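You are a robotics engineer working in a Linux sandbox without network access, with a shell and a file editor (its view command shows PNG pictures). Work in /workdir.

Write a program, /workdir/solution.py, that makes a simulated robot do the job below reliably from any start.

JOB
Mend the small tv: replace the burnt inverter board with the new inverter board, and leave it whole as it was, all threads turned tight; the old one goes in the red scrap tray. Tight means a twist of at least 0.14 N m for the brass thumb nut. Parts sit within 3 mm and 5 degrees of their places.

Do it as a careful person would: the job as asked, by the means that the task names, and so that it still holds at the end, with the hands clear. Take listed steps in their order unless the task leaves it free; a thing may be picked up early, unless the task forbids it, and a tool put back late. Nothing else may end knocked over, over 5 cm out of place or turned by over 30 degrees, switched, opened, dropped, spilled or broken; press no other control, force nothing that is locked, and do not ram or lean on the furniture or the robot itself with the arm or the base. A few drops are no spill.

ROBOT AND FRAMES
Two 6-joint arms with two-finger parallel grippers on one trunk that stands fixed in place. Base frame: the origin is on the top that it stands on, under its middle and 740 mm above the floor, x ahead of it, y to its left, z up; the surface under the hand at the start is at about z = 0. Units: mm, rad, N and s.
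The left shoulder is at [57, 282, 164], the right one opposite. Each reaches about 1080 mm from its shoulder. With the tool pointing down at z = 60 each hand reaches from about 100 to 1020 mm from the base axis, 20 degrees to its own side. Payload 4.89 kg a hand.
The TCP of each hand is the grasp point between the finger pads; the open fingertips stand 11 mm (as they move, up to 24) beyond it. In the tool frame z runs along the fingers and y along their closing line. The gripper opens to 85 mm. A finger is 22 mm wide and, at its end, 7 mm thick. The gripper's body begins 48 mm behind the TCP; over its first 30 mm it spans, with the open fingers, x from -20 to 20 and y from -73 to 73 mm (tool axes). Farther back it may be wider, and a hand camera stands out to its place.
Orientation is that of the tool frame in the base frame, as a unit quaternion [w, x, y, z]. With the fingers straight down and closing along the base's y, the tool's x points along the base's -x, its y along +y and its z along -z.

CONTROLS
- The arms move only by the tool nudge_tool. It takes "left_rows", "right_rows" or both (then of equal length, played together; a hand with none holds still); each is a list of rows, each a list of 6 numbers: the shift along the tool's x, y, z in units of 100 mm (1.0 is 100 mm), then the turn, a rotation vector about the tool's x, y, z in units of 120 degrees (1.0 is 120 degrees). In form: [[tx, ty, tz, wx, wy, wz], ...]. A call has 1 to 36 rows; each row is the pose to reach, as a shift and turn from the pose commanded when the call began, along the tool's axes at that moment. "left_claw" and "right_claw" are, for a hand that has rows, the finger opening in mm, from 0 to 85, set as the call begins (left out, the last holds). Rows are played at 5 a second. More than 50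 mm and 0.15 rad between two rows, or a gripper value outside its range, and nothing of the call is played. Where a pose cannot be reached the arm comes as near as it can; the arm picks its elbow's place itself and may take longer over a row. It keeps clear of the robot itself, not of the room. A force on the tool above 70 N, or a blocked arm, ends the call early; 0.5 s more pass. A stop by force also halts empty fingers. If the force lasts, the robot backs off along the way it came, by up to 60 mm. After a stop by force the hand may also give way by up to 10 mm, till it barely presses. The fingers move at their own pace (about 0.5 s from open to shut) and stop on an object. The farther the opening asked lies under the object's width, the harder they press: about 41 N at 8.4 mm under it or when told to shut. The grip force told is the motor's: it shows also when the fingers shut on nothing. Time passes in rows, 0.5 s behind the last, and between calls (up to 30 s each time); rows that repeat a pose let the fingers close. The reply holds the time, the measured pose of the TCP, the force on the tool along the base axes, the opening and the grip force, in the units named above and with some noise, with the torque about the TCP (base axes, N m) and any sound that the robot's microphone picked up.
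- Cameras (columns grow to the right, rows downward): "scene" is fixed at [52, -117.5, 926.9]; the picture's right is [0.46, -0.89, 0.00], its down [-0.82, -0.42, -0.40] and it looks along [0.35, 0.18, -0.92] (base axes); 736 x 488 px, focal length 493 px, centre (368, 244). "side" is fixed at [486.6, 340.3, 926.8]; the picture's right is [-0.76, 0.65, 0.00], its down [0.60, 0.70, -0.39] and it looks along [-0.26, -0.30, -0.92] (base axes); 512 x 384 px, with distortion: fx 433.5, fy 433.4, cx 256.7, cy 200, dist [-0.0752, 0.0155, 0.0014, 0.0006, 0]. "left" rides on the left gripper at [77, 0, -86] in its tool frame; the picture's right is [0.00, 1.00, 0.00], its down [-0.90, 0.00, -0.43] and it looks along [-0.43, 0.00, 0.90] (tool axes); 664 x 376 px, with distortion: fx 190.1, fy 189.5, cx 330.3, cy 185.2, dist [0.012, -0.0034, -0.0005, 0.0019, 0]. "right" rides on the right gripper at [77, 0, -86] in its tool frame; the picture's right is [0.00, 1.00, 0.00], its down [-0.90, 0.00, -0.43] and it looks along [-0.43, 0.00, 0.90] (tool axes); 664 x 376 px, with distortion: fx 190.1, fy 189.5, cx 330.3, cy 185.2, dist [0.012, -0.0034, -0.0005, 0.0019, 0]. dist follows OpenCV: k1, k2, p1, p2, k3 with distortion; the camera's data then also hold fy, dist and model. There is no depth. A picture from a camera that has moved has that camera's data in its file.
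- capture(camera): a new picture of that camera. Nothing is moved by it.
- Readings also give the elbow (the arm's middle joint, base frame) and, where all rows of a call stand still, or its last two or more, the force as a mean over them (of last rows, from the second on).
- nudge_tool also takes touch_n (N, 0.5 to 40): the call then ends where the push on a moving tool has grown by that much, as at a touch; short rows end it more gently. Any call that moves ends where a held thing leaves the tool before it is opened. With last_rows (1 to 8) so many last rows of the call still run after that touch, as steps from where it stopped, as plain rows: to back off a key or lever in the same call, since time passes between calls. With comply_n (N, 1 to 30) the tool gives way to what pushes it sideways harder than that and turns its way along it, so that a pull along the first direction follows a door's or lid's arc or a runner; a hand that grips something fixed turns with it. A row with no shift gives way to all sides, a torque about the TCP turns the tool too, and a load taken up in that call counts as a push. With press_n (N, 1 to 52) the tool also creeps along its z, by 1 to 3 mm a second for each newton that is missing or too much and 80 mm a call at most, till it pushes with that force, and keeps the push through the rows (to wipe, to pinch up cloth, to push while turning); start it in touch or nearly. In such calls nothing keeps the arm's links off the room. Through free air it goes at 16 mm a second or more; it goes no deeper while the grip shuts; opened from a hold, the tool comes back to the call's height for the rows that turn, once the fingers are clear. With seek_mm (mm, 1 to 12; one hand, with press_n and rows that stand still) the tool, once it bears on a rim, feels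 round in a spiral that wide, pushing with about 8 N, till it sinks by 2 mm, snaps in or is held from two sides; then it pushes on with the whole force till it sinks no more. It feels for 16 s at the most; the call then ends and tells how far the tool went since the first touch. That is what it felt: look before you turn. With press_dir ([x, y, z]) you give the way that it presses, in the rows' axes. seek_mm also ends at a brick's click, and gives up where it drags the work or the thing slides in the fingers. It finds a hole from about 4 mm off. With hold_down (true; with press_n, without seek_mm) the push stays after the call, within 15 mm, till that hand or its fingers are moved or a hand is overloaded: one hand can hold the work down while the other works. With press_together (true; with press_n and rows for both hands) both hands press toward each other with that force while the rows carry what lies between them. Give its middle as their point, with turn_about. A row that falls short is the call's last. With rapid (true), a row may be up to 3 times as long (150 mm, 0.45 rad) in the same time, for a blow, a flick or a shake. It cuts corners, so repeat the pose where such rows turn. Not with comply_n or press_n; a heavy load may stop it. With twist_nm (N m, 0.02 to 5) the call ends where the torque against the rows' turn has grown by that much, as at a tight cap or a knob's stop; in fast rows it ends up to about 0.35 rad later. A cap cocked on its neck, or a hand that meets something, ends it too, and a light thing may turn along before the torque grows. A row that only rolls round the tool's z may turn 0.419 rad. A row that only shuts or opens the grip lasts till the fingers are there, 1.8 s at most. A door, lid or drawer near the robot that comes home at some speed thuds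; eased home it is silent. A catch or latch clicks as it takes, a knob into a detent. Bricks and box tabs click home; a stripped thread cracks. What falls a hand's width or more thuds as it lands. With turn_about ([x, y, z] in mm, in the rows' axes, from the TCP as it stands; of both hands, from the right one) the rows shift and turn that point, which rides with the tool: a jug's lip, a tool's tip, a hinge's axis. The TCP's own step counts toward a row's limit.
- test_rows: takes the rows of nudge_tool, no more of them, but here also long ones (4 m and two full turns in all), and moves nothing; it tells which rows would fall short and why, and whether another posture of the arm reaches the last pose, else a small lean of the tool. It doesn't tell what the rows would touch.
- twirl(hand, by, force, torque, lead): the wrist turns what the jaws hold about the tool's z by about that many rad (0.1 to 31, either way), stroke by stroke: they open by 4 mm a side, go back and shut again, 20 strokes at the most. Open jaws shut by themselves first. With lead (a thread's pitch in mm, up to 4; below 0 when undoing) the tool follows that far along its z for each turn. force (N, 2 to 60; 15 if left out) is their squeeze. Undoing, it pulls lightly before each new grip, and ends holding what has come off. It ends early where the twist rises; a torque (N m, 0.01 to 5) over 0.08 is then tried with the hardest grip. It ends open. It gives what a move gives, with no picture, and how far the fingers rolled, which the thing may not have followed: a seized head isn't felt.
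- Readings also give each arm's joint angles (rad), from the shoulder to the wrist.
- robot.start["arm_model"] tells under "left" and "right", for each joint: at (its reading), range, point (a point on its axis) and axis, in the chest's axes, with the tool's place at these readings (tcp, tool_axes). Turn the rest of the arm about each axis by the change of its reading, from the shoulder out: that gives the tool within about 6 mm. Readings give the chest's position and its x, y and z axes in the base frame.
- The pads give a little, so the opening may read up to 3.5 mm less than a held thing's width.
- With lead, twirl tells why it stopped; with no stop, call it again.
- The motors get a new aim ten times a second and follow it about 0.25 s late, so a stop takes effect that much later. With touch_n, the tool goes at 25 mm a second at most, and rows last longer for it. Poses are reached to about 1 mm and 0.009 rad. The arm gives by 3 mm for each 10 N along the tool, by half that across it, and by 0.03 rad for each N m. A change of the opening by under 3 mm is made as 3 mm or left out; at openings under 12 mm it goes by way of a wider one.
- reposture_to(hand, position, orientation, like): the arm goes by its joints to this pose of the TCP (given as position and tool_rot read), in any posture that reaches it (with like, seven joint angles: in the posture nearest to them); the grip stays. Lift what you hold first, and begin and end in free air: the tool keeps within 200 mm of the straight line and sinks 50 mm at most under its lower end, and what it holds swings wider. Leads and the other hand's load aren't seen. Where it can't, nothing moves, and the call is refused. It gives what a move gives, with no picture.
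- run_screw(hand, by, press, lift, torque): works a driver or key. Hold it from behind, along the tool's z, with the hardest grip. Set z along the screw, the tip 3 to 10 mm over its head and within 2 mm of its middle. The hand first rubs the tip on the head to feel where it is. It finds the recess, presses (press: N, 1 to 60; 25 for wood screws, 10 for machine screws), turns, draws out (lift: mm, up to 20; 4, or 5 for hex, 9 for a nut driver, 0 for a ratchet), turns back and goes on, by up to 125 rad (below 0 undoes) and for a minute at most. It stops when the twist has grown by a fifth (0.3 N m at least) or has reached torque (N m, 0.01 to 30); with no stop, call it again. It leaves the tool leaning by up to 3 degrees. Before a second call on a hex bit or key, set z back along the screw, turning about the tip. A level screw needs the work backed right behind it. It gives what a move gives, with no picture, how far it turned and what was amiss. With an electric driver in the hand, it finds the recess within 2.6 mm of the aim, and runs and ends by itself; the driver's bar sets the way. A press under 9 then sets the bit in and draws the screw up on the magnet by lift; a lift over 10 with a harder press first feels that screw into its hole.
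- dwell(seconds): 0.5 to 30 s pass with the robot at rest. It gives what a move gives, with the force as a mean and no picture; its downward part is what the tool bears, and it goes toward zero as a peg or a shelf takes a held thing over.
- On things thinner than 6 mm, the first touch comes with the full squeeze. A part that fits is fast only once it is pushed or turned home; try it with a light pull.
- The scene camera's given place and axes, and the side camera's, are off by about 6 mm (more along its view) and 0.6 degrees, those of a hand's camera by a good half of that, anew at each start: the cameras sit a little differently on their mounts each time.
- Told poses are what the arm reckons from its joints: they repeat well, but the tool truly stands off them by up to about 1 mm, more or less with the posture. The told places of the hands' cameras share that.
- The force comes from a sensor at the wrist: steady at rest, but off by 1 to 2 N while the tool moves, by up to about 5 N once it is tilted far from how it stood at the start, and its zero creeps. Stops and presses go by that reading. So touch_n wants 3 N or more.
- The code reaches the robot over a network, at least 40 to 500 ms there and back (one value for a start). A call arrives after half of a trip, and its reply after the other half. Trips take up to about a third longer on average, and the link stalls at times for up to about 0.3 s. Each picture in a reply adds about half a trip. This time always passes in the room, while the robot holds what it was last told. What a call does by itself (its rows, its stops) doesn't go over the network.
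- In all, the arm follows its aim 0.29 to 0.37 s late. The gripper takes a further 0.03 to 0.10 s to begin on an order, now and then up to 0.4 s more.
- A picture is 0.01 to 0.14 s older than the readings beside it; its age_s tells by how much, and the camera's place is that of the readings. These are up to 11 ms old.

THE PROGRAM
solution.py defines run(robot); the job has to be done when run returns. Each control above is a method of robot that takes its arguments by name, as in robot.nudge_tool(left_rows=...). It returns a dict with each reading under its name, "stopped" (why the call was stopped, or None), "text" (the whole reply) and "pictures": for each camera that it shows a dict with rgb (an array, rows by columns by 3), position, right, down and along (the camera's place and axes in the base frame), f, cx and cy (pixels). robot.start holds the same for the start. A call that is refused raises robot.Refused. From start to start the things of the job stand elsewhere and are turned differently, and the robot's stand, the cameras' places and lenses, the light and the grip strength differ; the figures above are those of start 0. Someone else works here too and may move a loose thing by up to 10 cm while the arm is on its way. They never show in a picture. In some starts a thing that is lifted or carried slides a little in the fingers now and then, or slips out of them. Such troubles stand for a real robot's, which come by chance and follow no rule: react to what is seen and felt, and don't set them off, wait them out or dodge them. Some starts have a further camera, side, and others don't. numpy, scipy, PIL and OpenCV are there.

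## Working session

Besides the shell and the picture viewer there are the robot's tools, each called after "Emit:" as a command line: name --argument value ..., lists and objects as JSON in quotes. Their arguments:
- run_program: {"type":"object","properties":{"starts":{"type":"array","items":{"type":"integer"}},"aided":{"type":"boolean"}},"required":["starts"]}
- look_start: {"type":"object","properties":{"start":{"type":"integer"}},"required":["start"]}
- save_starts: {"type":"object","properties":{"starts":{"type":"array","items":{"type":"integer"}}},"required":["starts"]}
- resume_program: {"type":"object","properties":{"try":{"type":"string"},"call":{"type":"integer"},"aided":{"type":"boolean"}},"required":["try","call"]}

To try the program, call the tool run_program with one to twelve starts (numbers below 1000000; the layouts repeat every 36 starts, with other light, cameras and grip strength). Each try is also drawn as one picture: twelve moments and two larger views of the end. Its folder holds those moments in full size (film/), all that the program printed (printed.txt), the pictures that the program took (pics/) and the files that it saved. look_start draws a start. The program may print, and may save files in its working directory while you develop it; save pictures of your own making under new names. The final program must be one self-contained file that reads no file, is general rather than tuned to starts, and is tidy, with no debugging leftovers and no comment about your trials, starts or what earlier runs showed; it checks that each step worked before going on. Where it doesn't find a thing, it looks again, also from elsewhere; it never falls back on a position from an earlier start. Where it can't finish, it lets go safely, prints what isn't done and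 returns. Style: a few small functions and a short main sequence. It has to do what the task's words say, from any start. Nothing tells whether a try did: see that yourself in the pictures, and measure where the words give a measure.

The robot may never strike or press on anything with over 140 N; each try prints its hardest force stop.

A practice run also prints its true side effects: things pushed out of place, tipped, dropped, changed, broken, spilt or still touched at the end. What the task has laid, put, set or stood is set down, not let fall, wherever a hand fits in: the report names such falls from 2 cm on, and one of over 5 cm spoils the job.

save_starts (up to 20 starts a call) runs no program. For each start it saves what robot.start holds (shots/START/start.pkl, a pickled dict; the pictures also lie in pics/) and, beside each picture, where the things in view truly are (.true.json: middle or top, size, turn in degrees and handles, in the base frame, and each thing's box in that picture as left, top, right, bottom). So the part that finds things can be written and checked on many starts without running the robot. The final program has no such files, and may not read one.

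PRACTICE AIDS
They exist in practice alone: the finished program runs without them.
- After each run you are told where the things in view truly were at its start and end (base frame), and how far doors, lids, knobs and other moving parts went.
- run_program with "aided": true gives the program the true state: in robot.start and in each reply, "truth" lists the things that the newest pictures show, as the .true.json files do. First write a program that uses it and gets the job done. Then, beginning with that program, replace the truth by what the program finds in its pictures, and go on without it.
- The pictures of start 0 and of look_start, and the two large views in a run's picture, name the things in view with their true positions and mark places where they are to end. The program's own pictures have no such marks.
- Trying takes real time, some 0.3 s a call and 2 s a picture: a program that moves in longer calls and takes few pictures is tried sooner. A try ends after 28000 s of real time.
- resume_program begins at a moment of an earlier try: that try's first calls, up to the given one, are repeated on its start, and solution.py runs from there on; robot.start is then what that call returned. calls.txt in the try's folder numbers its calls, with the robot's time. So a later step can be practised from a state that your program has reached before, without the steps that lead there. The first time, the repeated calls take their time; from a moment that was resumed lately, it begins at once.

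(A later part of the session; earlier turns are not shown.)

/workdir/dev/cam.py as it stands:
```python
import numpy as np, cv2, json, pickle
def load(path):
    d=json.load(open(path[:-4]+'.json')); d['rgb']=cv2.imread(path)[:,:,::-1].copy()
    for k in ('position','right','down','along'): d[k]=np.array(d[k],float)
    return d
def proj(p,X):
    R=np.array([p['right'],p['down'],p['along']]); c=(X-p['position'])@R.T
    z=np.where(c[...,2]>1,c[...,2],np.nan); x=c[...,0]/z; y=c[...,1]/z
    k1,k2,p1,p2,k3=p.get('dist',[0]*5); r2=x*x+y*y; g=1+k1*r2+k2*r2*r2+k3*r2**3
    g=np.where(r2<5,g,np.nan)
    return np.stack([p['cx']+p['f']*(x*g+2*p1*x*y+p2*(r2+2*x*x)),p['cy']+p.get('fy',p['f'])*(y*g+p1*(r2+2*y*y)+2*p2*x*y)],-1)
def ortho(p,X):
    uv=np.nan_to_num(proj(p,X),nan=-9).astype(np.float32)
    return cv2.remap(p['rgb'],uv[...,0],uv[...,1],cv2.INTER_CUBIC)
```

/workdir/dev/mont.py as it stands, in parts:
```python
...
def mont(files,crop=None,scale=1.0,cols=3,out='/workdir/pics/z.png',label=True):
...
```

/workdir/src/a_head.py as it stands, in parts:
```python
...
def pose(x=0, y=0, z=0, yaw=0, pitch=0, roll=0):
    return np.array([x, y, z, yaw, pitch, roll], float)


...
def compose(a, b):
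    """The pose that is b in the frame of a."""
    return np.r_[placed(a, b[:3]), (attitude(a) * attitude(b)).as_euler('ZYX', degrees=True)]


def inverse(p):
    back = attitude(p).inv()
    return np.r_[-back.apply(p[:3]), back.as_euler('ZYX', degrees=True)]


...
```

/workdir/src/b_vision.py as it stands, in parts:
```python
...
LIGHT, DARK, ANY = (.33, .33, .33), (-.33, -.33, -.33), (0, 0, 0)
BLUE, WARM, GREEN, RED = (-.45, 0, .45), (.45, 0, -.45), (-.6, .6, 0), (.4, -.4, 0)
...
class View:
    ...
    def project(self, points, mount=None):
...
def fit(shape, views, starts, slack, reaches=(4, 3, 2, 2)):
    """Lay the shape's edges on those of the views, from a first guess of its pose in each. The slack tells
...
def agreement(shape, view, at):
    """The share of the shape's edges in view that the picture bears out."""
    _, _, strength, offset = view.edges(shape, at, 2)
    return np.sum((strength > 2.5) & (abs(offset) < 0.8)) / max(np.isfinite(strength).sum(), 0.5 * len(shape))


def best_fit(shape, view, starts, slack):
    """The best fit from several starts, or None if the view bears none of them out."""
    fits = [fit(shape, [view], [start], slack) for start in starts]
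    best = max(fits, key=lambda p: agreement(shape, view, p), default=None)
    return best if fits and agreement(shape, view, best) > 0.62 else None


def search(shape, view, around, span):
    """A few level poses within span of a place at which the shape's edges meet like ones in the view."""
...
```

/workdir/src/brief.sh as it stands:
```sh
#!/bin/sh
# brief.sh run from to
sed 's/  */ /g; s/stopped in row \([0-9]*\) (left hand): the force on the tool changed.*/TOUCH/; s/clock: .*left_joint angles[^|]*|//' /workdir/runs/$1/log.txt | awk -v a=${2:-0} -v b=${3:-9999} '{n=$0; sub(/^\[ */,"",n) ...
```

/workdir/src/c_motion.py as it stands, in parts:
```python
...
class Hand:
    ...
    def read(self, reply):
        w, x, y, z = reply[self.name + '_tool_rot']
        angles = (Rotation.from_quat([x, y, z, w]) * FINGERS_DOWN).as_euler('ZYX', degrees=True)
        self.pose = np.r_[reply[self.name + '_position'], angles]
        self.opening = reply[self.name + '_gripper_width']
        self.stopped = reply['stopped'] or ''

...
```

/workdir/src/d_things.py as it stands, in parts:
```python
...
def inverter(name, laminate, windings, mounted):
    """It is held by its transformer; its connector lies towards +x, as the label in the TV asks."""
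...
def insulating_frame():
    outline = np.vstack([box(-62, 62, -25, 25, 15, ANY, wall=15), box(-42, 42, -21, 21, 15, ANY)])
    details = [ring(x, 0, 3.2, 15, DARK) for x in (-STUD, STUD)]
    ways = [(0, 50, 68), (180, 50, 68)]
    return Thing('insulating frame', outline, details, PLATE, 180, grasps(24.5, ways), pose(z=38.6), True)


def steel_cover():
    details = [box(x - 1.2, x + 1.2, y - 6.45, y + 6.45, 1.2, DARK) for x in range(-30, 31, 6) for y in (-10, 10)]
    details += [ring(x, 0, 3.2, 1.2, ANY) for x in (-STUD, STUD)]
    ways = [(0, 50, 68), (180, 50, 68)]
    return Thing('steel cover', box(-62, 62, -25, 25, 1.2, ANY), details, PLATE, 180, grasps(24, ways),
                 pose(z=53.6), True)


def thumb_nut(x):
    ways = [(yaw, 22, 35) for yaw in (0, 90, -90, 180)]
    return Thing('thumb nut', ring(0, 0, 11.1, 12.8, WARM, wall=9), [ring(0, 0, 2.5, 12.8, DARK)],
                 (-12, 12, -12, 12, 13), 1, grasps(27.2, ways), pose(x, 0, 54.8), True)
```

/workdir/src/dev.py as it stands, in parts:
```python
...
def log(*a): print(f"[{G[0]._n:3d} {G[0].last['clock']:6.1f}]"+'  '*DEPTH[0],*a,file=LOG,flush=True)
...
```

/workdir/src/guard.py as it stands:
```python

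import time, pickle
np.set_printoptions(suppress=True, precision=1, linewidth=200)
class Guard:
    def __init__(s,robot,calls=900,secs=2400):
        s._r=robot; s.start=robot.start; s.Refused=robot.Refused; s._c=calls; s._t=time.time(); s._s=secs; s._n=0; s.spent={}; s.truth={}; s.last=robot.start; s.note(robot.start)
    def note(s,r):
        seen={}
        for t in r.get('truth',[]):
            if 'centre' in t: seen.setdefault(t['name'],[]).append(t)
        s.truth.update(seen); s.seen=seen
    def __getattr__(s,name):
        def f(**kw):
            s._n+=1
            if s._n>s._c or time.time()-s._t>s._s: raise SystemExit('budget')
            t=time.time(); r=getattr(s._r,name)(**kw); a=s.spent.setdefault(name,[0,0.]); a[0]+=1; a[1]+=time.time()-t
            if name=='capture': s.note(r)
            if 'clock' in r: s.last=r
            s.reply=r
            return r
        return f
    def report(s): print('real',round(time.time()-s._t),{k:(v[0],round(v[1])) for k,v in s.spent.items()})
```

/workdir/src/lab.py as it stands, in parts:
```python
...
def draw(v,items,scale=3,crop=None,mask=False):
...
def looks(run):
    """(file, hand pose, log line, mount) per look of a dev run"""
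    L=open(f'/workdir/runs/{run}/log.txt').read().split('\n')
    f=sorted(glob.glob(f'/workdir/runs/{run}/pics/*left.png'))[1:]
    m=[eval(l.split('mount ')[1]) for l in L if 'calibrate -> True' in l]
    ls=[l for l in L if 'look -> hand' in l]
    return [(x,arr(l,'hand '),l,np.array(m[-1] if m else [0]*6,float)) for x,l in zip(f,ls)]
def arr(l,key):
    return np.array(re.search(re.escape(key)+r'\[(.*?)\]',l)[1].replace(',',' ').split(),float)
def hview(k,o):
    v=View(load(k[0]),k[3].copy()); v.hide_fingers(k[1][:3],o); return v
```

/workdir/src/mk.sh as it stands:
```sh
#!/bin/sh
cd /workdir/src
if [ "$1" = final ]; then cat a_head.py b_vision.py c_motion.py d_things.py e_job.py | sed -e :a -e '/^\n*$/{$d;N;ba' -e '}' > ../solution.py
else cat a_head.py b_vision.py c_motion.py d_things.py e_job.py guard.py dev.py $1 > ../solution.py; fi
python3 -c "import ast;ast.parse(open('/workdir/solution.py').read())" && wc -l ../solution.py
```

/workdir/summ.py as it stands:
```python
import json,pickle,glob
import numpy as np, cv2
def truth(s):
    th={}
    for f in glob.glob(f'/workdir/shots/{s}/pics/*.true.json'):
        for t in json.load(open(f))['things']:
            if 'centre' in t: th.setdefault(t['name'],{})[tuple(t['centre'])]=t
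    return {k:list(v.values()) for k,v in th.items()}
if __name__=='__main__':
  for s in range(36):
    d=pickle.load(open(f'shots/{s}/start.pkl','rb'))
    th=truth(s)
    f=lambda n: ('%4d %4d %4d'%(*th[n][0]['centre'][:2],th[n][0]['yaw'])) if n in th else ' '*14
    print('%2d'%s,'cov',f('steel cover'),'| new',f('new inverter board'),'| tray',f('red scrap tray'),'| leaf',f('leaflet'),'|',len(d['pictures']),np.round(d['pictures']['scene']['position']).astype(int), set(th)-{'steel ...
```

View /workdir/pics/z.png

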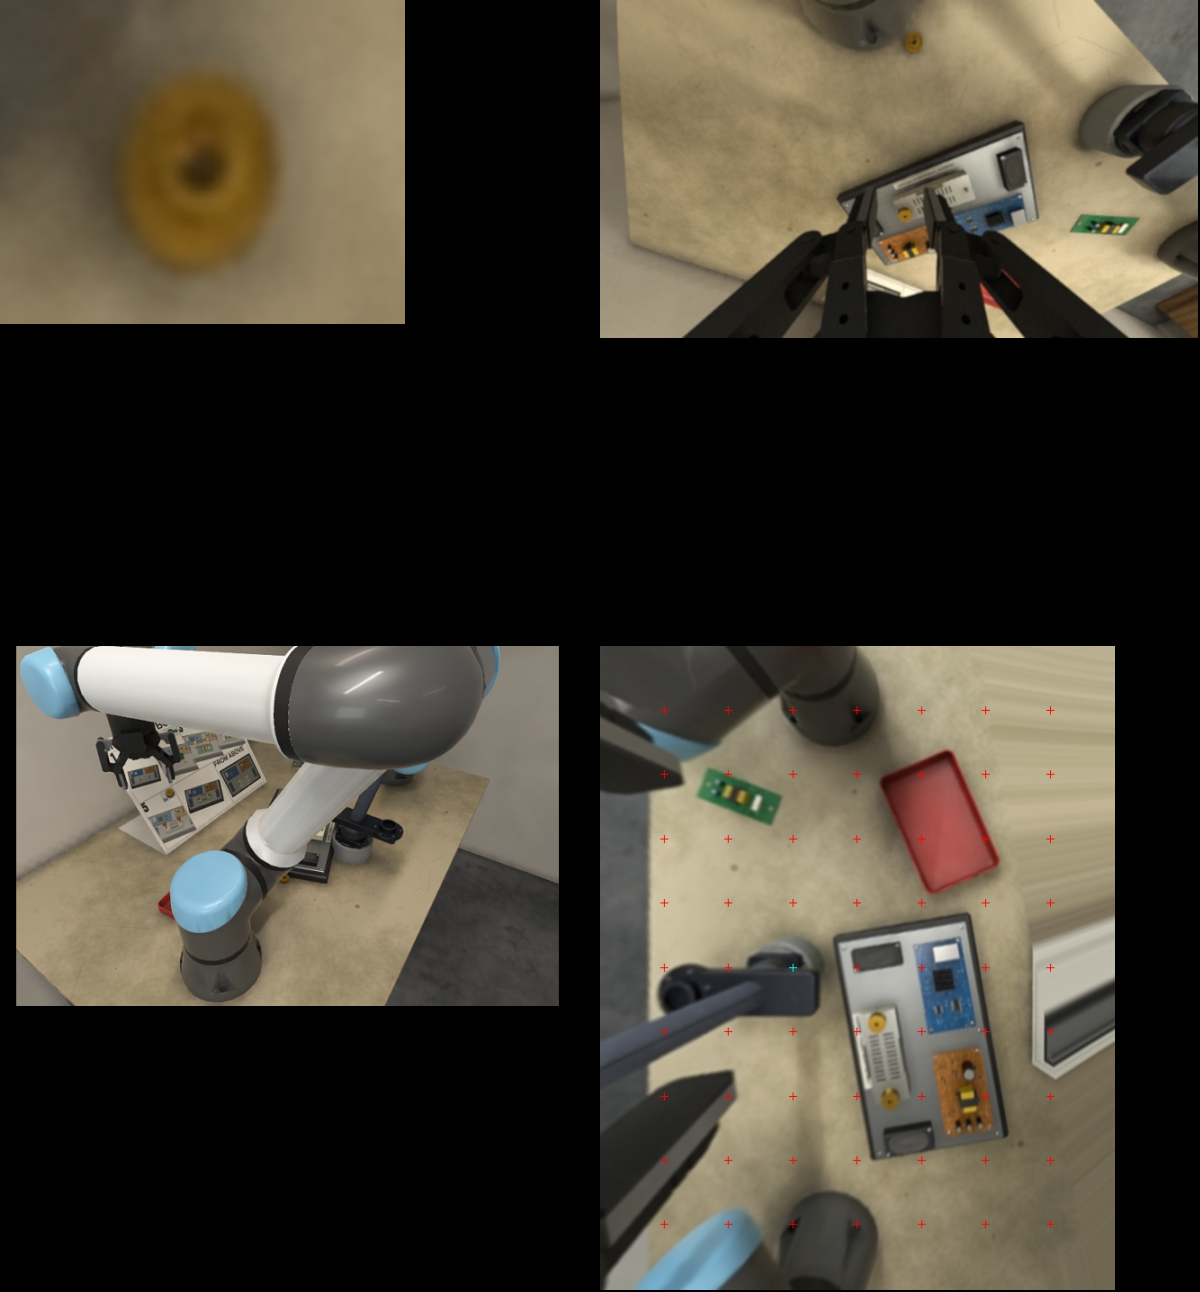

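```bash
cd /workdir/runs; W=190 ../src/brief.sh 019_start41 190 225 | head -40; grep -h "fall short" 0*/log.txt | head -3 | cut -c1-600; grep -n "trunk\|post\|itself" ../dev/*.py ../*.txt ../*.md 2>/dev/null | head
```

```text
[190 701.6] put steel cover[ 314.9 -323.4 0. 28.2 0. 0. ] on_studs 
[193 708.3] held steel cover[ 149.9 -105.8 85.9 -80.3 0.1 0.2] G[-0. 0. 24. 0. 0. -0.] true [316.0, -323.0, 6.0] 28.0 tilt 0
[193 708.3] spot -> True TV[102.6 -4.8 0. -70.3 0. 0. ] true [149.0, 14.0, 32.0] -70.0 tilt 0 agree 0.94
[193 708.3] !! hover Trouble the TV was not where it had been
[193 708.3] !! put Trouble the TV was not where it had been
[193 708.3] recover 
[194 710.3] set_opening -> 40 40.0
[196 712.1] set_opening -> 52.0 52.0
[199 713.2] choose_grasp -> G[ 0. 0. 24. 0. 0. 0.] on_studs
[199 713.2] pick steel cover[ 150. -105.8 85.7 -80.3 0. 0. ] G[ 0. 0. 24. 0. 0. 0.] 
[201 715.6] spot -> False steel cover[ 150. -105.8 85.7 -80.3 0. 0. ] true [316.0, -323.0, 6.0] 28.0 tilt 0 agree 0.00
[201 715.6] find steel cover[ 150. -105.8 85.7 -80.3 0. 0. ] 
[204 717.9] spot -> False steel cover[ 150. -105.8 85.7 -80.3 0. 0. ] true [316.0, -323.0, 6.0] 28.0 tilt 0 agree 0.00
[207 722.5] spot -> False steel cover[ 150. -105.8 85.7 -80.3 0. 0. ] true [316.0, -323.0, 6.0] 28.0 tilt 0 agree 0.00
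[210 729.7] spot -> False steel cover[ 150. -105.8 85.7 -80.3 0. 0. ] true [316.0, -323.0, 6.0] 28.0 tilt 0 agree 0.00
[213 736.8] spot -> False steel cover[ 150. -105.8 85.7 -80.3 0. 0. ] true [316.0, -323.0, 6.0] 28.0 tilt 0 agree 0.00
[216 741.3] spot -> False steel cover[ 150. -105.8 85.7 -80.3 0. 0. ] true [316.0, -323.0, 6.0] 28.0 tilt 0 agree 0.00
[219 747.5] spot -> False steel cover[ 150. -105.8 85.7 -80.3 0. 0. ] true [316.0, -323.0, 6.0] 28.0 tilt 0 agree 0.00
[223 758.6] spot -> False steel cover[ 150. -105.8 85.7 -80.3 0. 0. ] true [316.0, -323.0, 6.0] 28.0 tilt 0 agree 0.00
[224 758.6] spot -> False steel cover[ 150. -105.8 85.7 -80.3 0. 0. ] true [316.0, -323.0, 6.0] 28.0 tilt 0 agree 0.00
[224 758.6] !! find Trouble the steel cover is nowhere to be seen
[224 758.6] !! pick Trouble the steel cover is nowhere to be seen
[224 758.6] recover 
```

```bash
cd /workdir/src; cat > ds.py <<'EOF'
# dataset: (thing name, kind, look, opening, pose) from dev runs, with the pose refined near the belief
exec(open('lab.py').read())
T={'steel cover':steel_cover(),'insulating frame':insulating_frame(),'burnt board':inverter('o',DARK,ANY,True),'new board':inverter('o',GREEN,WARM,True),'thumb nut':thumb_nut(0)}
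out=[]
for run in sorted(os.path.basename(p) for p in glob.glob('/workdir/runs/019_*')):
    L=open(f'/workdir/runs/{run}/log.txt').read().split('\n'); K=iter(looks(run)); cur=None; tag=''; bad=False
    for i,l in enumerate(L):
        m=re.search(r'\] +pick ([a-z ]+)\[',l)
        if m: cur=m[1]; G=arr(l,' G'); P=arr(l,cur); tag='hover'
        if '] ' in l and ' X ' in l: tag=l.split('X ')[1].strip()
        if ' put ' in l: tag='carried'
        if 'tighten' in l: cur=None
        if 'left the tool' in l or 'did not come to rest' in l: break
        if 'look -> hand' in l:
            k=next(K); o=float(l.split('open ')[1])
            if not cur: continue
            v=hview(k,o); th=T[cur]; h=k[1]
            p=P.copy() if tag=='hover' else compose(h,inverse(G))
            if tag=='hover' and p[2]<20: p[2]=0; p[4:]=0
            if cur=='thumb nut': b=fit(th.shape,[v],[p],(5,5))
            elif tag=='hover': b=best_fit(th.shape,v,[compose(p,pose(x)) for x in (0,-2,2)],(5,5,0,3))
            else: b=best_fit(th.shape,v,[compose(p,pose(x,0,z)) for x in (0,-3,3) for z in (0,-3,-6,-9)],(5,5,3,3,3))
            ok=b is not None
            if not ok: b=fit(th.shape,[v],[p],(5,5,0,3))
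            out.append((run,cur,tag,k,o,b,p,ok,agreement(th.shape,v,b)))
pickle.dump(out,open('ds.pkl','wb'))
for n in T:
    for tag in ('hover','gripped','lifted','carried','setdown'):
        print(n,tag,np.sort([round(d[-1],2) for d in out if d[1]==n and d[2]==tag]))
EOF
python3 ds.py | sed 's/  */ /g'
cat > t10.py <<'EOF'
exec(open('lab.py').read())
D=pickle.load(open('ds.pkl','rb')); ims=[]
for n,cnt in (('insulating frame',4),('burnt board',2)):
  for d in sorted([d for d in D if d[1]==n],key=lambda d:d[-1])[:cnt]:
    v=hview(d[3],d[4]); c=v.project(d[5][None,:3])[0].astype(int); ims.append(draw(v,[],2.5,(c[0]-65,max(c[1]-120,0),c[0]+65,c[1]+90))); print(d[0],d[2],d[-1])
for d in [d for d in D if d[1]=='insulating frame' and d[2]=='hover' and d[5][2]<5][:4]:
    v=hview(d[3],d[4]); c=v.project(d[5][None,:3])[0].astype(int); ims.append(draw(v,[],3.2,(c[0]-50,max(c[1]-80,0),c[0]+50,c[1]+80))); print(d[0],d[2],d[-1])
mont(ims,cols=5,scale=.85)
EOF
python3 t10.py
```

```text
steel cover hover [0.81 0.84 0.84 0.85 0.85 0.85 0.85 0.86 0.86 0.86 0.87 0.87 0.87 0.87 0.87 0.87 0.88 0.88 0.88 0.88 0.89 0.89 0.89 0.9 0.9 0.9 0.9 0.91 0.91 0.91 0.92 0.92 0.92
 0.92 0.92 0.92 0.93 0.94 0.94 0.94 0.94 0.95 0.96 0.96 0.96 0.97 0.97 0.97 0.98]
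steel cover gripped [0.85 0.85 0.85 0.86 0.88 0.92 0.93 0.93 0.94]
steel cover lifted [0.85 0.85 0.86 0.89 0.9 0.93 0.93]
steel cover carried [0.86 0.87 0.89 0.9 0.91 0.93]
steel cover setdown [0.19 0.21 0.21 0.21 0.22 0.22 0.22 0.24 0.24 0.26 0.86 0.87 0.87 0.88 0.9 0.94]
insulating frame hover [0.84 0.85 0.86 0.9 0.91 0.91 0.92 0.92 0.94]
insulating frame gripped [0.83 0.86 0.92 0.92 0.92 0.94 0.94 0.95 0.98]
insulating frame lifted [0.86 0.89 0.9 0.95 0.95 0.95 0.96 0.97 0.98]
insulating frame carried [0.8 0.87 0.88 0.91 0.92 0.94 0.94 0.96 0.96]
insulating frame setdown [0.82 0.89 0.91 0.95 0.95 0.96 0.96 0.96]
burnt board hover [0.74 0.75 0.78 0.78 0.8 ]
burnt board gripped [0.51 0.59 0.65 0.66 0.72]
burnt board lifted [0.58 0.61 0.62 0.64]
burnt board carried [0.58 0.63 0.63 0.71]
burnt board setdown [0.6 0.66 0.66 0.67]
new board hover [0.22 0.25 0.87 0.87 0.88 0.91 0.92]
new board gripped [0.78 0.79 0.79 0.82 0.85 0.86 0.86]
new board lifted [0.78 0.79 0.8 0.8 0.8 0.83 0.84]
new board carried [0.76 0.77 0.78 0.78 0.79 0.79 0.8 ]
new board setdown [0.67 0.68 0.7 0.71 0.74 0.8 0.82]
thumb nut hover [0.76 0.76 0.8 0.84 0.87 0.89 0.89 0.91 0.91 0.91 0.93 0.93 0.96 0.96 0.96 0.98 1. ]
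thumb nut gripped [0.65 0.73 0.76 0.78 0.78 0.79 0.82 0.84 0.89 0.89 0.89 0.92 0.94 0.95 0.97 1. 1. ]
thumb nut lifted [0.64 0.65 0.65 0.65 0.65 0.66 0.69 0.69 0.72 0.74 0.74 0.77 0.87 0.94 0.94 0.97 1. ]
thumb nut carried [0.6 0.64 0.7 0.78 0.83 0.85 0.86 0.89 0.92 0.92 0.94 0.94 0.94 0.95 0.95 1. ]
thumb nut setdown [0.65 0.69 0.77 0.85 0.86 0.89 0.9 0.92 0.92 0.94 0.95 0.95 0.95 0.95 0.95 0.97]
019_start43 carried 0.8029197080291971
019_start43 setdown 0.8208955223880597
019_start43 gripped 0.8296296296296296
019_start37 hover 0.8379629629629629
019_start37 gripped 0.5098039215686274
019_start37 lifted 0.5751633986928104
019_start37 hover 0.9120370370370371
019_start41 hover 0.9120370370370371
019_start42 hover 0.9444444444444444
019_start43 hover 0.8472222222222222
```

View /workdir/pics/z.png

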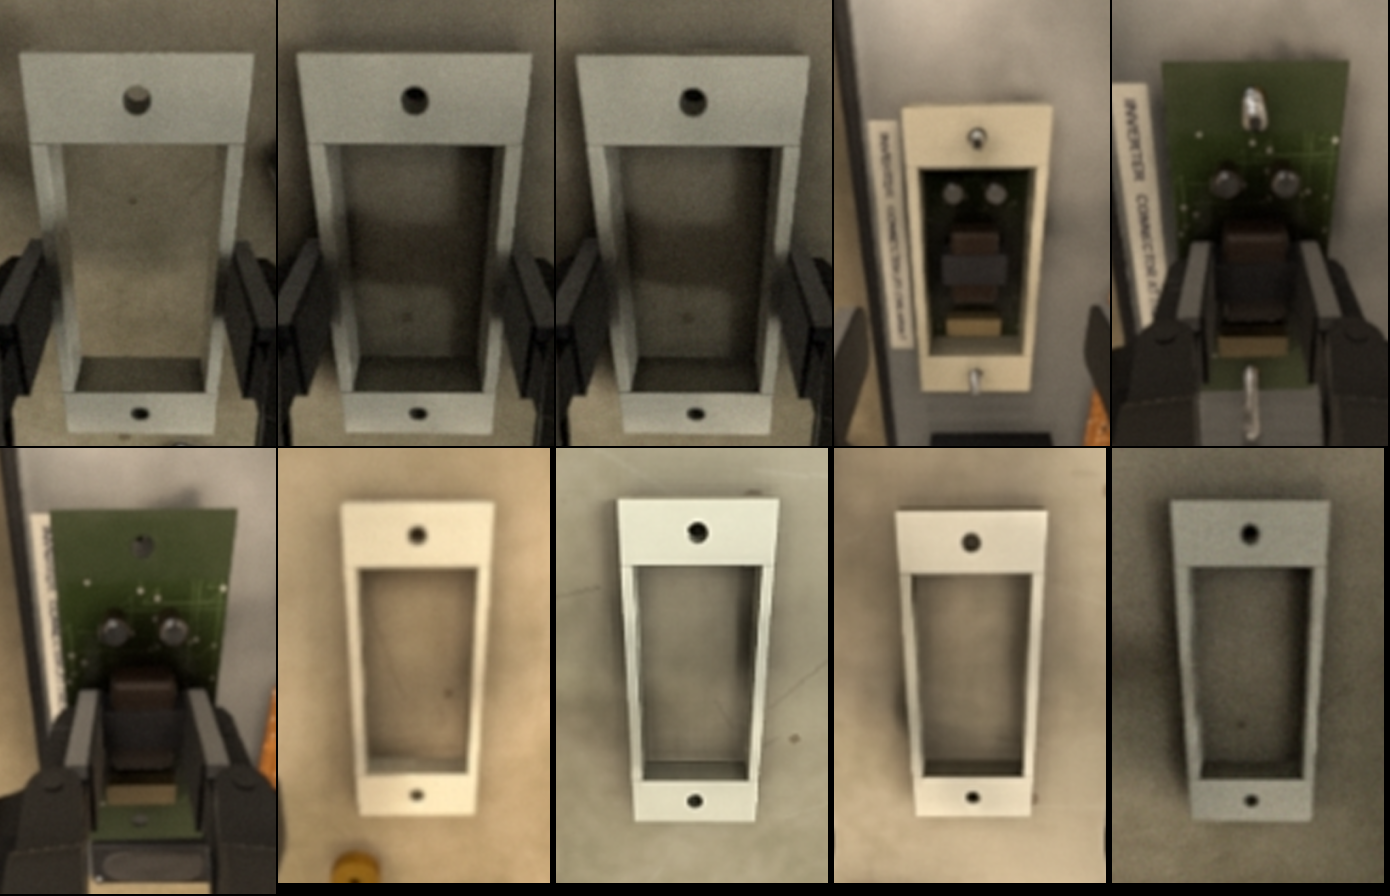

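```bash
cd /workdir; ls; cat mk.sh; cat src/a_head.py src/b_vision.py
```

```text
dev
pics
runs
shots
solution.py
src
start0
summ.py
"""Replace the burnt inverter board of the small TV, working with the left hand and its camera.

A pose is (x, y, z, yaw, pitch, roll) in mm and degrees. A hand's pose has all
angles at zero when its fingers point down and close along the base's y.
"""
import functools
import itertools
from dataclasses import dataclass

import cv2
import numpy as np
from scipy.spatial.transform import Rotation


class Trouble(Exception):
    """A step did not work."""


# ---------------------------------------------------------------- poses

def pose(x=0, y=0, z=0, yaw=0, pitch=0, roll=0):
    return np.array([x, y, z, yaw, pitch, roll], float)


def attitude(p):
    return Rotation.from_euler('ZYX', p[3:], degrees=True)


def placed(p, points):
    return attitude(p).apply(points) + p[:3]


def compose(a, b):
    """The pose that is b in the frame of a."""
    return np.r_[placed(a, b[:3]), (attitude(a) * attitude(b)).as_euler('ZYX', degrees=True)]


def inverse(p):
    back = attitude(p).inv()
    return np.r_[-back.apply(p[:3]), back.as_euler('ZYX', degrees=True)]


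def at_height(p, z):
    return np.r_[p[:2], z, p[3:]]


def wrap(angle):
    return (angle + 180) % 360 - 180


def apart(a, b):
    return np.linalg.norm(a[:3] - b[:3])


# ---------------------------------------------------------------- seeing

# Colour contrasts (weights of red, green, blue) by which an outline's inside stands out.
LIGHT, DARK, ANY = (.33, .33, .33), (-.33, -.33, -.33), (0, 0, 0)
BLUE, WARM, GREEN, RED = (-.45, 0, .45), (.45, 0, -.45), (-.6, .6, 0), (.4, -.4, 0)
CELL = 3.0  # mm, in views that are redrawn from above


def box(x0, x1, y0, y1, z, contrast, wall=0):
    """A rectangle's edge points: rows of x, y, z, outward normal, height of the wall below, contrast."""
    corners = np.array([(x0, y0), (x1, y0), (x1, y1), (x0, y1), (x0, y0)], float)
    rows = []
    for a, b, normal in zip(corners, corners[1:], [(0, -1), (1, 0), (0, 1), (-1, 0)]):
        for point in np.linspace(a, b, round(np.linalg.norm(b - a) / 3) + 1)[1:-1]:
            rows.append([*point, z, *normal, 0, wall, *contrast])
    return np.array(rows)


def ring(x, y, radius, z, contrast, wall=0):
    turns = np.linspace(0, 2 * np.pi, max(12, round(3 * radius)), endpoint=False)
    return np.array([[x + radius * np.cos(t), y + radius * np.sin(t), z, np.cos(t), np.sin(t), 0, wall, *contrast]
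                     for t in turns])


class View:
    """A picture. The mount is the camera's shift (mm) and turn (degrees) from where it is told to be."""

    def __init__(self, picture, mount):
        self.picture, self.mount = picture, mount
        self.rgb = cv2.GaussianBlur(picture['rgb'].astype(np.float32), (0, 0), 0.7)
        self.clear = np.zeros(self.rgb.shape[:2], np.uint8)
        self.clear[4:-4, 4:-4] = 1

    def hide_fingers(self, tcp, opening):
        middle = self.project(tcp)
        finger = np.array([(0.72 * opening, -41), (opening + 22, -41), (opening + 30, 0), (opening + 85, 0),
                           (opening + 245, 150), (0, 150), (0, 52), (0.72 * opening, 52)])
        for side in (1, -1):
            cv2.fillPoly(self.clear, [np.int32(middle + finger * (side, 1))], 0)

    def project(self, points, mount=None):
        p, mount = self.picture, self.mount if mount is None else mount
        ray = (points - p['position']) @ np.array([p['right'], p['down'], p['along']]).T - mount[:3]
        ray = ray @ Rotation.from_rotvec(mount[3:], degrees=True).as_matrix()
        x, y = np.moveaxis(np.clip(ray[..., :2] / np.maximum(ray[..., 2:], 1), -2.2, 2.2), -1, 0)
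        k1, k2, p1, p2, k3 = p.get('dist', np.zeros(5))
        r2 = x * x + y * y
        gain = 1 + r2 * (k1 + r2 * (k2 + r2 * k3))
        u = x * gain + 2 * p1 * x * y + p2 * (r2 + 2 * x * x)
        v = y * gain + 2 * p2 * x * y + p1 * (r2 + 2 * y * y)
        return np.stack([p['cx'] + p['f'] * u, p['cy'] + p.get('fy', p['f']) * v], -1)

    def hide(self, points):
        """Leave out the part of the picture that these points span."""
        cv2.fillConvexPoly(self.clear, cv2.convexHull(np.int32(self.project(points))), 0)

    def shows(self, px):
        u, v = np.moveaxis(np.clip(px, 0, np.array(self.clear.shape[::-1]) - 1).astype(int), -1, 0)
        return self.clear[v, u] > 0

    def sample(self, px):
        return cv2.remap(self.rgb, np.float32(px), None, cv2.INTER_CUBIC, borderMode=cv2.BORDER_REPLICATE)

    def from_above(self, xs, ys, z):
        """The colours on a level grid, and which of them are in view."""
        px = self.project(np.stack(np.broadcast_arrays(xs[None], ys[:, None], z), -1))
        return self.sample(px), self.shows(px)

    def outline(self, shape, at):
        """The shape's edge points; a wall that faces the camera shows its foot."""
        eye = placed(inverse(at), np.array(self.picture['position'], float))
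        facing = ((eye - shape[:, :3]) * shape[:, 3:6]).sum(1) > 0
        return shape[:, :3] - np.outer(facing * shape[:, 6], [0, 0, 1])

    def edges(self, shape, at, reach):
        """Per point of the shape: the edge within reach pixels, its normal, its strength and how far off it is."""
        points = self.outline(shape, at)
        px = self.project(placed(at, points))
        along = self.project(placed(at, points + 0.5 * np.cross([0, 0, 1], shape[:, 3:6]))) - px
        along /= np.linalg.norm(along, axis=1, keepdims=True) + 1e-9
        normal = np.c_[-along[:, 1], along[:, 0]]
        steps = np.arange(-reach - 1, reach + 1.1, 0.5)
        strip = px[:, None] + steps[:, None] * normal[:, None]
        profile = sum(self.sample(strip + k * along[:, None]) for k in (-0.8, 0, 0.8)) / 3
        drop, contrast = profile[:, :-2] - profile[:, 2:], shape[:, None, 7:]
        slope = np.where(contrast.any(2), (drop * contrast).sum(2), np.sqrt((drop ** 2).mean(2)))
        before, here, after, steps = slope[:, :-2], slope[:, 1:-1], slope[:, 2:], steps[2:-2]
        peaks = np.where((here >= before) & (here > after) & (here > 0), here, 0)
        best = np.arange(len(px)), (np.sqrt(peaks) * np.exp(-(steps / reach) ** 2)).argmax(1)
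        bend = np.minimum(before[best] - 2 * here[best] + after[best], -1e-6)
        offset = steps[best[1]] + np.clip(0.25 * (before[best] - after[best]) / bend, -.5, .5)
        return px + offset[:, None] * normal, normal, np.where(self.shows(px), peaks[best], np.nan), offset


def fit(shape, views, starts, slack, reaches=(4, 3, 2, 2)):
    """Lay the shape's edges on those of the views, from a first guess of its pose in each. The slack tells
    how far each number of the pose may stray; six more numbers let the views' camera mount move too."""
    first = np.r_[starts[0], views[0].mount]
    state, free = first.copy(), np.flatnonzero(slack)
    stiffness = 1 / np.array(slack, float)[free] ** 2
    for reach in reaches:
        outlines = [view.outline(shape, start) for view, start in zip(views, starts)]
        found = [view.edges(shape, start, reach) for view, start in zip(views, starts)]
        edge, normal, strength, _ = map(np.concatenate, zip(*found))
        trust = np.clip(np.nan_to_num(strength) / 5, 0, 1) + 1e-9

        def misses(trial):
            px = [view.project(placed(trial[:6], points), trial[6:]) for view, points in zip(views, outlines)]
            return ((np.vstack(px) - edge) * normal).sum(1)

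        for _ in range(4):
            miss = misses(state)
            rates = np.array([(misses(state + 0.01 * np.eye(12)[i]) - miss) / 0.01 for i in free])
            scale = max(0.3 * reach, 1.5 * np.average(abs(miss), weights=trust))
            weighted = rates * trust / (1 + (miss / scale) ** 2) ** 2
            state[free] -= np.linalg.solve(weighted @ rates.T + np.diag(stiffness),
                                           weighted @ miss + stiffness * (state - first)[free])
        views[0].mount[:], starts = state[6:], [state[:6]] * len(views)
    return state[:6]


def agreement(shape, view, at):
    """The share of the shape's edges in view that the picture bears out."""
    _, _, strength, offset = view.edges(shape, at, 2)
    return np.sum((strength > 2.5) & (abs(offset) < 0.8)) / max(np.isfinite(strength).sum(), 0.5 * len(shape))


def best_fit(shape, view, starts, slack):
    """The best fit from several starts, or None if the view bears none of them out."""
    fits = [fit(shape, [view], [start], slack) for start in starts]
    best = max(fits, key=lambda p: agreement(shape, view, p), default=None)
    return best if fits and agreement(shape, view, best) > 0.62 else None


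def search(shape, view, around, span):
    """A few level poses within span of a place at which the shape's edges meet like ones in the view."""
    shape = shape[np.linspace(0, len(shape) - 1, min(len(shape), 70)).astype(int)]
    margin, cells = int(np.hypot(*shape[:, :2].T).max() / CELL) + 1, int(2 * span / CELL) + 1
    steps = (np.arange(cells + 2 * margin) - margin) * CELL - span

    @functools.cache
    def slopes(z):
        colours, seen = view.from_above(around[0] + steps, around[1] + steps, around[2] + z)
        colours = cv2.GaussianBlur(np.log(np.maximum(colours, 0) + 20), (0, 0), 0.7)
        return [cv2.Sobel(colours, -1, *axis) * seen[..., None] for axis in ((1, 0), (0, 1))]

    @functools.cache
    def votes(z, contrast, direction):
        gx, gy = (slope @ np.float32(contrast if any(contrast) else LIGHT) for slope in slopes(z))
        c, s = np.float32([np.cos(direction * np.pi / 8), np.sin(direction * np.pi / 8)])
        inward = -(gx * c + gy * s) if any(contrast) else abs(gx * c + gy * s)
        return cv2.dilate(np.maximum(inward - abs(gx * s - gy * c), 0) / (np.hypot(gx, gy) + 0.3), np.ones((2, 2)))

    ranked = []
    for yaw in np.arange(0, 360, 3.0):
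        score = np.zeros((cells, cells), np.float32)
        corners = np.rint(placed(pose(yaw=yaw), shape[:, :3])[:, :2] / CELL).astype(int) + margin
        directions = np.rint((np.degrees(np.arctan2(shape[:, 4], shape[:, 3])) + yaw) / 22.5) % 16
        for point, (i, j), direction in zip(shape, corners, directions):
            score += votes(point[2], tuple(point[7:]), direction)[j:j + cells, i:i + cells]
        _, best, _, cell = cv2.minMaxLoc(score)
        ranked.append((best, pose(*(around[:2] + CELL * (np.array(cell) - 0.5) - span), around[2], wrap(yaw))))
    chosen = []
    for _, p in sorted(ranked, key=lambda entry: -entry[0]):
        if all(apart(p, q) > 12 or abs(wrap(p[3] - q[3])) > 20 for q in chosen):
            chosen.append(p)
    return chosen[:5]

cat: mk.sh: No such file or directory
```

```bash
cd /workdir; cat src/c_motion.py src/d_things.py
```

```text
# ---------------------------------------------------------------- moving

ARM_AXIS = np.array([60.0, 420.0])  # the left arm swings about this upright
ARM_OFFSET = 127                    # its hand stands this far to the side of its plane
INNER_LANE = 275                    # nearest to the upright that the hand can go at any yaw
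WRIST_RANGE = 160
HOVER = 110                         # at this height what the hand carries clears the TV
FINGERS_DOWN = Rotation.from_euler('y', 180, degrees=True)


def polar(p):
    """Bearing and distance from the left arm's upright."""
    x, y = p[:2] - ARM_AXIS
    return np.degrees(np.arctan2(y, x)), np.hypot(x, y)


def neutral_yaw(p):
    """The left hand's yaw at this place with its wrist in the middle of its range."""
    bearing, distance = polar(p)
    return bearing + np.degrees(np.arcsin(ARM_OFFSET / max(distance, 2 * ARM_OFFSET)))


def wrist(p):
    return wrap(p[3] - neutral_yaw(p))


def above(p):
    return at_height(p, max(HOVER, p[2]))


def route(a, b):
    """Waypoints of the left hand that swing close to its base, clear of the post and the leaflet."""
    (bearing_a, distance_a), (bearing_b, distance_b) = polar(a), polar(b)
    lane = max(INNER_LANE, min(distance_a, distance_b) - 6 * abs(bearing_b - bearing_a))
    corners = np.array([[bearing_a, distance_a, a[2], wrist(a), *a[4:]], [bearing_a, lane, a[2], wrist(a), *a[4:]],
                        [bearing_b, lane, b[2], wrist(b), *b[4:]], [bearing_b, distance_b, b[2], wrist(b), *b[4:]]])
    if np.hypot(*(a[:2] - b[:2])) < 40:
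        corners = corners[[0, 3]]
    path = np.vstack([np.linspace(p, q, 10) for p, q in zip(corners, corners[1:])])
    bearing = np.radians(path[:, 0])
    path[:, :2] = ARM_AXIS + path[:, 1:2] * np.c_[np.cos(bearing), np.sin(bearing)]
    path[:, 3] += [neutral_yaw(p) for p in path]
    return path


def spaced(path, step, turn):
    """Poses along the path, at most step mm and turn degrees apart, without its first."""
    path = np.array(path)
    path[:, 3] = np.unwrap(path[:, 3], period=360)
    change = np.diff(path, axis=0)
    effort = np.maximum(np.linalg.norm(change[:, :3], axis=1) / step, np.linalg.norm(change[:, 3:], axis=1) / turn)
    marks = np.r_[0, np.cumsum(effort + 1e-6)]
    wanted = np.linspace(0, marks[-1], int(marks[-1]) + 2)[1:]
    return np.array([np.interp(wanted, marks, column) for column in path.T]).T


class Hand:
    """One arm. It keeps both the pose that is measured and the aim from which rows count."""

    def __init__(self, robot, name):
        self.robot, self.name = robot, name
        self.mount = np.zeros(6)
        self.read(robot.start)
        self.aim = self.pose

    def read(self, reply):
        w, x, y, z = reply[self.name + '_tool_rot']
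        angles = (Rotation.from_quat([x, y, z, w]) * FINGERS_DOWN).as_euler('ZYX', degrees=True)
        self.pose = np.r_[reply[self.name + '_position'], angles]
        self.opening = reply[self.name + '_gripper_width']
        self.stopped = reply['stopped'] or ''

    def rows(self, path):
        to_tool = (attitude(self.aim) * FINGERS_DOWN).inv()
        rows, turn = [], np.zeros(3)
        for p in path:
            short = (to_tool * attitude(p) * FINGERS_DOWN).as_rotvec(degrees=True)
            long = short * (1 - 360 / max(np.linalg.norm(short), 1e-9))
            turn = min(short, long, key=lambda option: np.linalg.norm(option - turn))
            rows.append([*(to_tool.apply(p[:3] - self.aim[:3]) / 100).tolist(), *(turn / 120).tolist()])
        return rows

    def nudge(self, path, opening=None, **options):
        """Play these poses as rows; true if the last was reached."""
        if opening is not None:
            options[self.name + '_claw'] = opening
        reply = self.robot.nudge_tool(**{self.name + '_rows': self.rows(path)}, **options)
        self.read(reply)
        reached = not self.stopped and 'out of reach' not in reply['text']
        if reached:
            error = self.pose - path[-1]
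            self.aim = path[-1] + 0.25 * np.r_[error[:3], wrap(error[3:])]
        elif "row's line" in self.stopped:
            self.aim = at_height(path[-1], self.pose[2])
        else:
            self.aim = self.pose
        return reached

    def follow(self, path, step=45, **options):
        path = spaced([self.aim, *path], step, 8)
        return all(self.nudge(path[first:first + 36], **options) for first in range(0, len(path), 36))

    def travel(self, target, **options):
        if not self.follow(route(self.aim, target), **options):
            raise Trouble(f'the {self.name} hand did not get where it was sent: {self.stopped or "out of reach"}')

    def feel(self, z, force=5, step=5):
        """Move straight up or down until something resists; true if nothing did."""
        return self.follow([at_height(self.aim, z)], step, touch_n=force)

    def can_reach(self, target):
        """Whether the hand can travel to above the target and come down to it."""
        if abs(wrist(target)) > WRIST_RANGE:
            return False
        path = [*spaced(route(self.aim, above(target)), 80, 35), *spaced([above(target), target], 14, 35)]
        try:
            return 'fall short' not in self.robot.test_rows(**{self.name + '_rows': self.rows(path)})['text']
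        except self.robot.Refused:
            return False

    def set_opening(self, opening):
        self.nudge([self.aim], opening)

    def twirl(self, **options):
        """Turn a nut; gives the angle that the fingers rolled."""
        reply = self.robot.twirl(hand=self.name, **options)
        self.read(reply)
        self.aim = self.pose
        return abs(reply['fingers rolled'])

    def look(self):
        view = View(self.robot.capture(camera=self.name)['pictures'][self.name], self.mount)
        view.hide_fingers(self.pose[:3], self.opening)
        return view


# ---------------------------------------------------------------- the things

STUD = 52                       # from the middle of the stack to each stud
PLATE = (-62, 62, -25, 25, 15)  # the extent of the boards, the frame and the cover


@dataclass
class Grasp:
    hand: np.ndarray  # the hand's pose in the thing's frame
    width: float
    opening: float


@dataclass(eq=False)
class Thing:
    """A thing's frame has its origin at the height of its underside."""
    name: str
    outline: np.ndarray           # edges that show from afar
    details: np.ndarray           # edges that show from near
    extent: tuple                 # least and greatest x, least and greatest y, height
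    symmetry: float = 360         # the turn after which it looks the same
    grasps: tuple = ()            # the first is the one to mount it with
    seat: np.ndarray = None       # its pose in the TV's frame when mounted
    mounted: bool = False
    pose: np.ndarray = None

    @property
    def shape(self):
        return np.vstack([self.outline, *self.details])

    def corners(self):
        x0, x1, y0, y1, height = self.extent
        return placed(self.pose, np.array(list(itertools.product((x0, x1), (y0, y1), (0, height))), float))

    def gap(self, points):
        """Level distance of the points from the thing."""
        x0, x1, y0, y1, _ = self.extent
        local = placed(inverse(self.pose), points)[:, :2]
        return np.linalg.norm(local - np.clip(local, (x0, y0), (x1, y1)), axis=1)


def grasps(height, ways):
    """Upright grasps first, then leaning ones with the fingertips as low. A way is yaw, width, opening."""
    options = []
    for lean, (yaw, width, opening) in itertools.product((0, 20, 40, 55), ways):
        c, s = np.cos(np.radians(lean)), np.sin(np.radians(lean))
        hand = compose(pose(yaw=yaw), pose(16 * s, 0, height + 23 * (c - 1) + 11 * s, pitch=lean))
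        options.append(Grasp(hand, width, opening))
    return tuple(options)


def television():
    """Its frame stands midway between the studs; it is known by its blue and its orange board."""
    boards = np.vstack([box(-139.8, -10.2, 62.7, 132.5, 35.1, BLUE), box(19.7, 139.6, 62.9, 132.9, 34.9, WARM)])
    return Thing('TV', boards, [], (-170, 170, -55, 155, 60))


def scrap_tray():
    return Thing('scrap tray', box(-95, 95, -60, 60, 23, RED, wall=8), [], (-95, 95, -60, 60, 25), 180)


def inverter(name, laminate, windings, mounted):
    """It is held by its transformer; its connector lies towards +x, as the label in the TV asks."""
    outline = np.vstack([box(-61.7, 61.7, -24.65, 24.65, 1.2, laminate), box(26.6, 36, -12.2, 12.2, 8.5, RED),
                         box(-16.1, 16.1, -9.3, 9.3, 12.7, windings, wall=8)])
    details = [ring(x, 0, 3, 1.2, ANY) for x in (-STUD, STUD)] + [ring(-31, y, 3.3, 12.5, ANY) for y in (-8, 8)]
    ways = [(0, 26, 40), (180, 26, 40), (90, 32, 37), (-90, 32, 37)]
    return Thing(name, outline, details, PLATE, 360, grasps(27.5, ways), pose(z=37), mounted)


def insulating_frame():
    outline = np.vstack([box(-62, 62, -25, 25, 15, ANY, wall=15), box(-42, 42, -21, 21, 15, ANY)])
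    details = [ring(x, 0, 3.2, 15, DARK) for x in (-STUD, STUD)]
    ways = [(0, 50, 68), (180, 50, 68)]
    return Thing('insulating frame', outline, details, PLATE, 180, grasps(24.5, ways), pose(z=38.6), True)


def steel_cover():
    details = [box(x - 1.2, x + 1.2, y - 6.45, y + 6.45, 1.2, DARK) for x in range(-30, 31, 6) for y in (-10, 10)]
    details += [ring(x, 0, 3.2, 1.2, ANY) for x in (-STUD, STUD)]
    ways = [(0, 50, 68), (180, 50, 68)]
    return Thing('steel cover', box(-62, 62, -25, 25, 1.2, ANY), details, PLATE, 180, grasps(24, ways),
                 pose(z=53.6), True)


def thumb_nut(x):
    ways = [(yaw, 22, 35) for yaw in (0, 90, -90, 180)]
    return Thing('thumb nut', ring(0, 0, 11.1, 12.8, WARM, wall=9), [ring(0, 0, 2.5, 12.8, DARK)],
                 (-12, 12, -12, 12, 13), 1, grasps(27.2, ways), pose(x, 0, 54.8), True)
```

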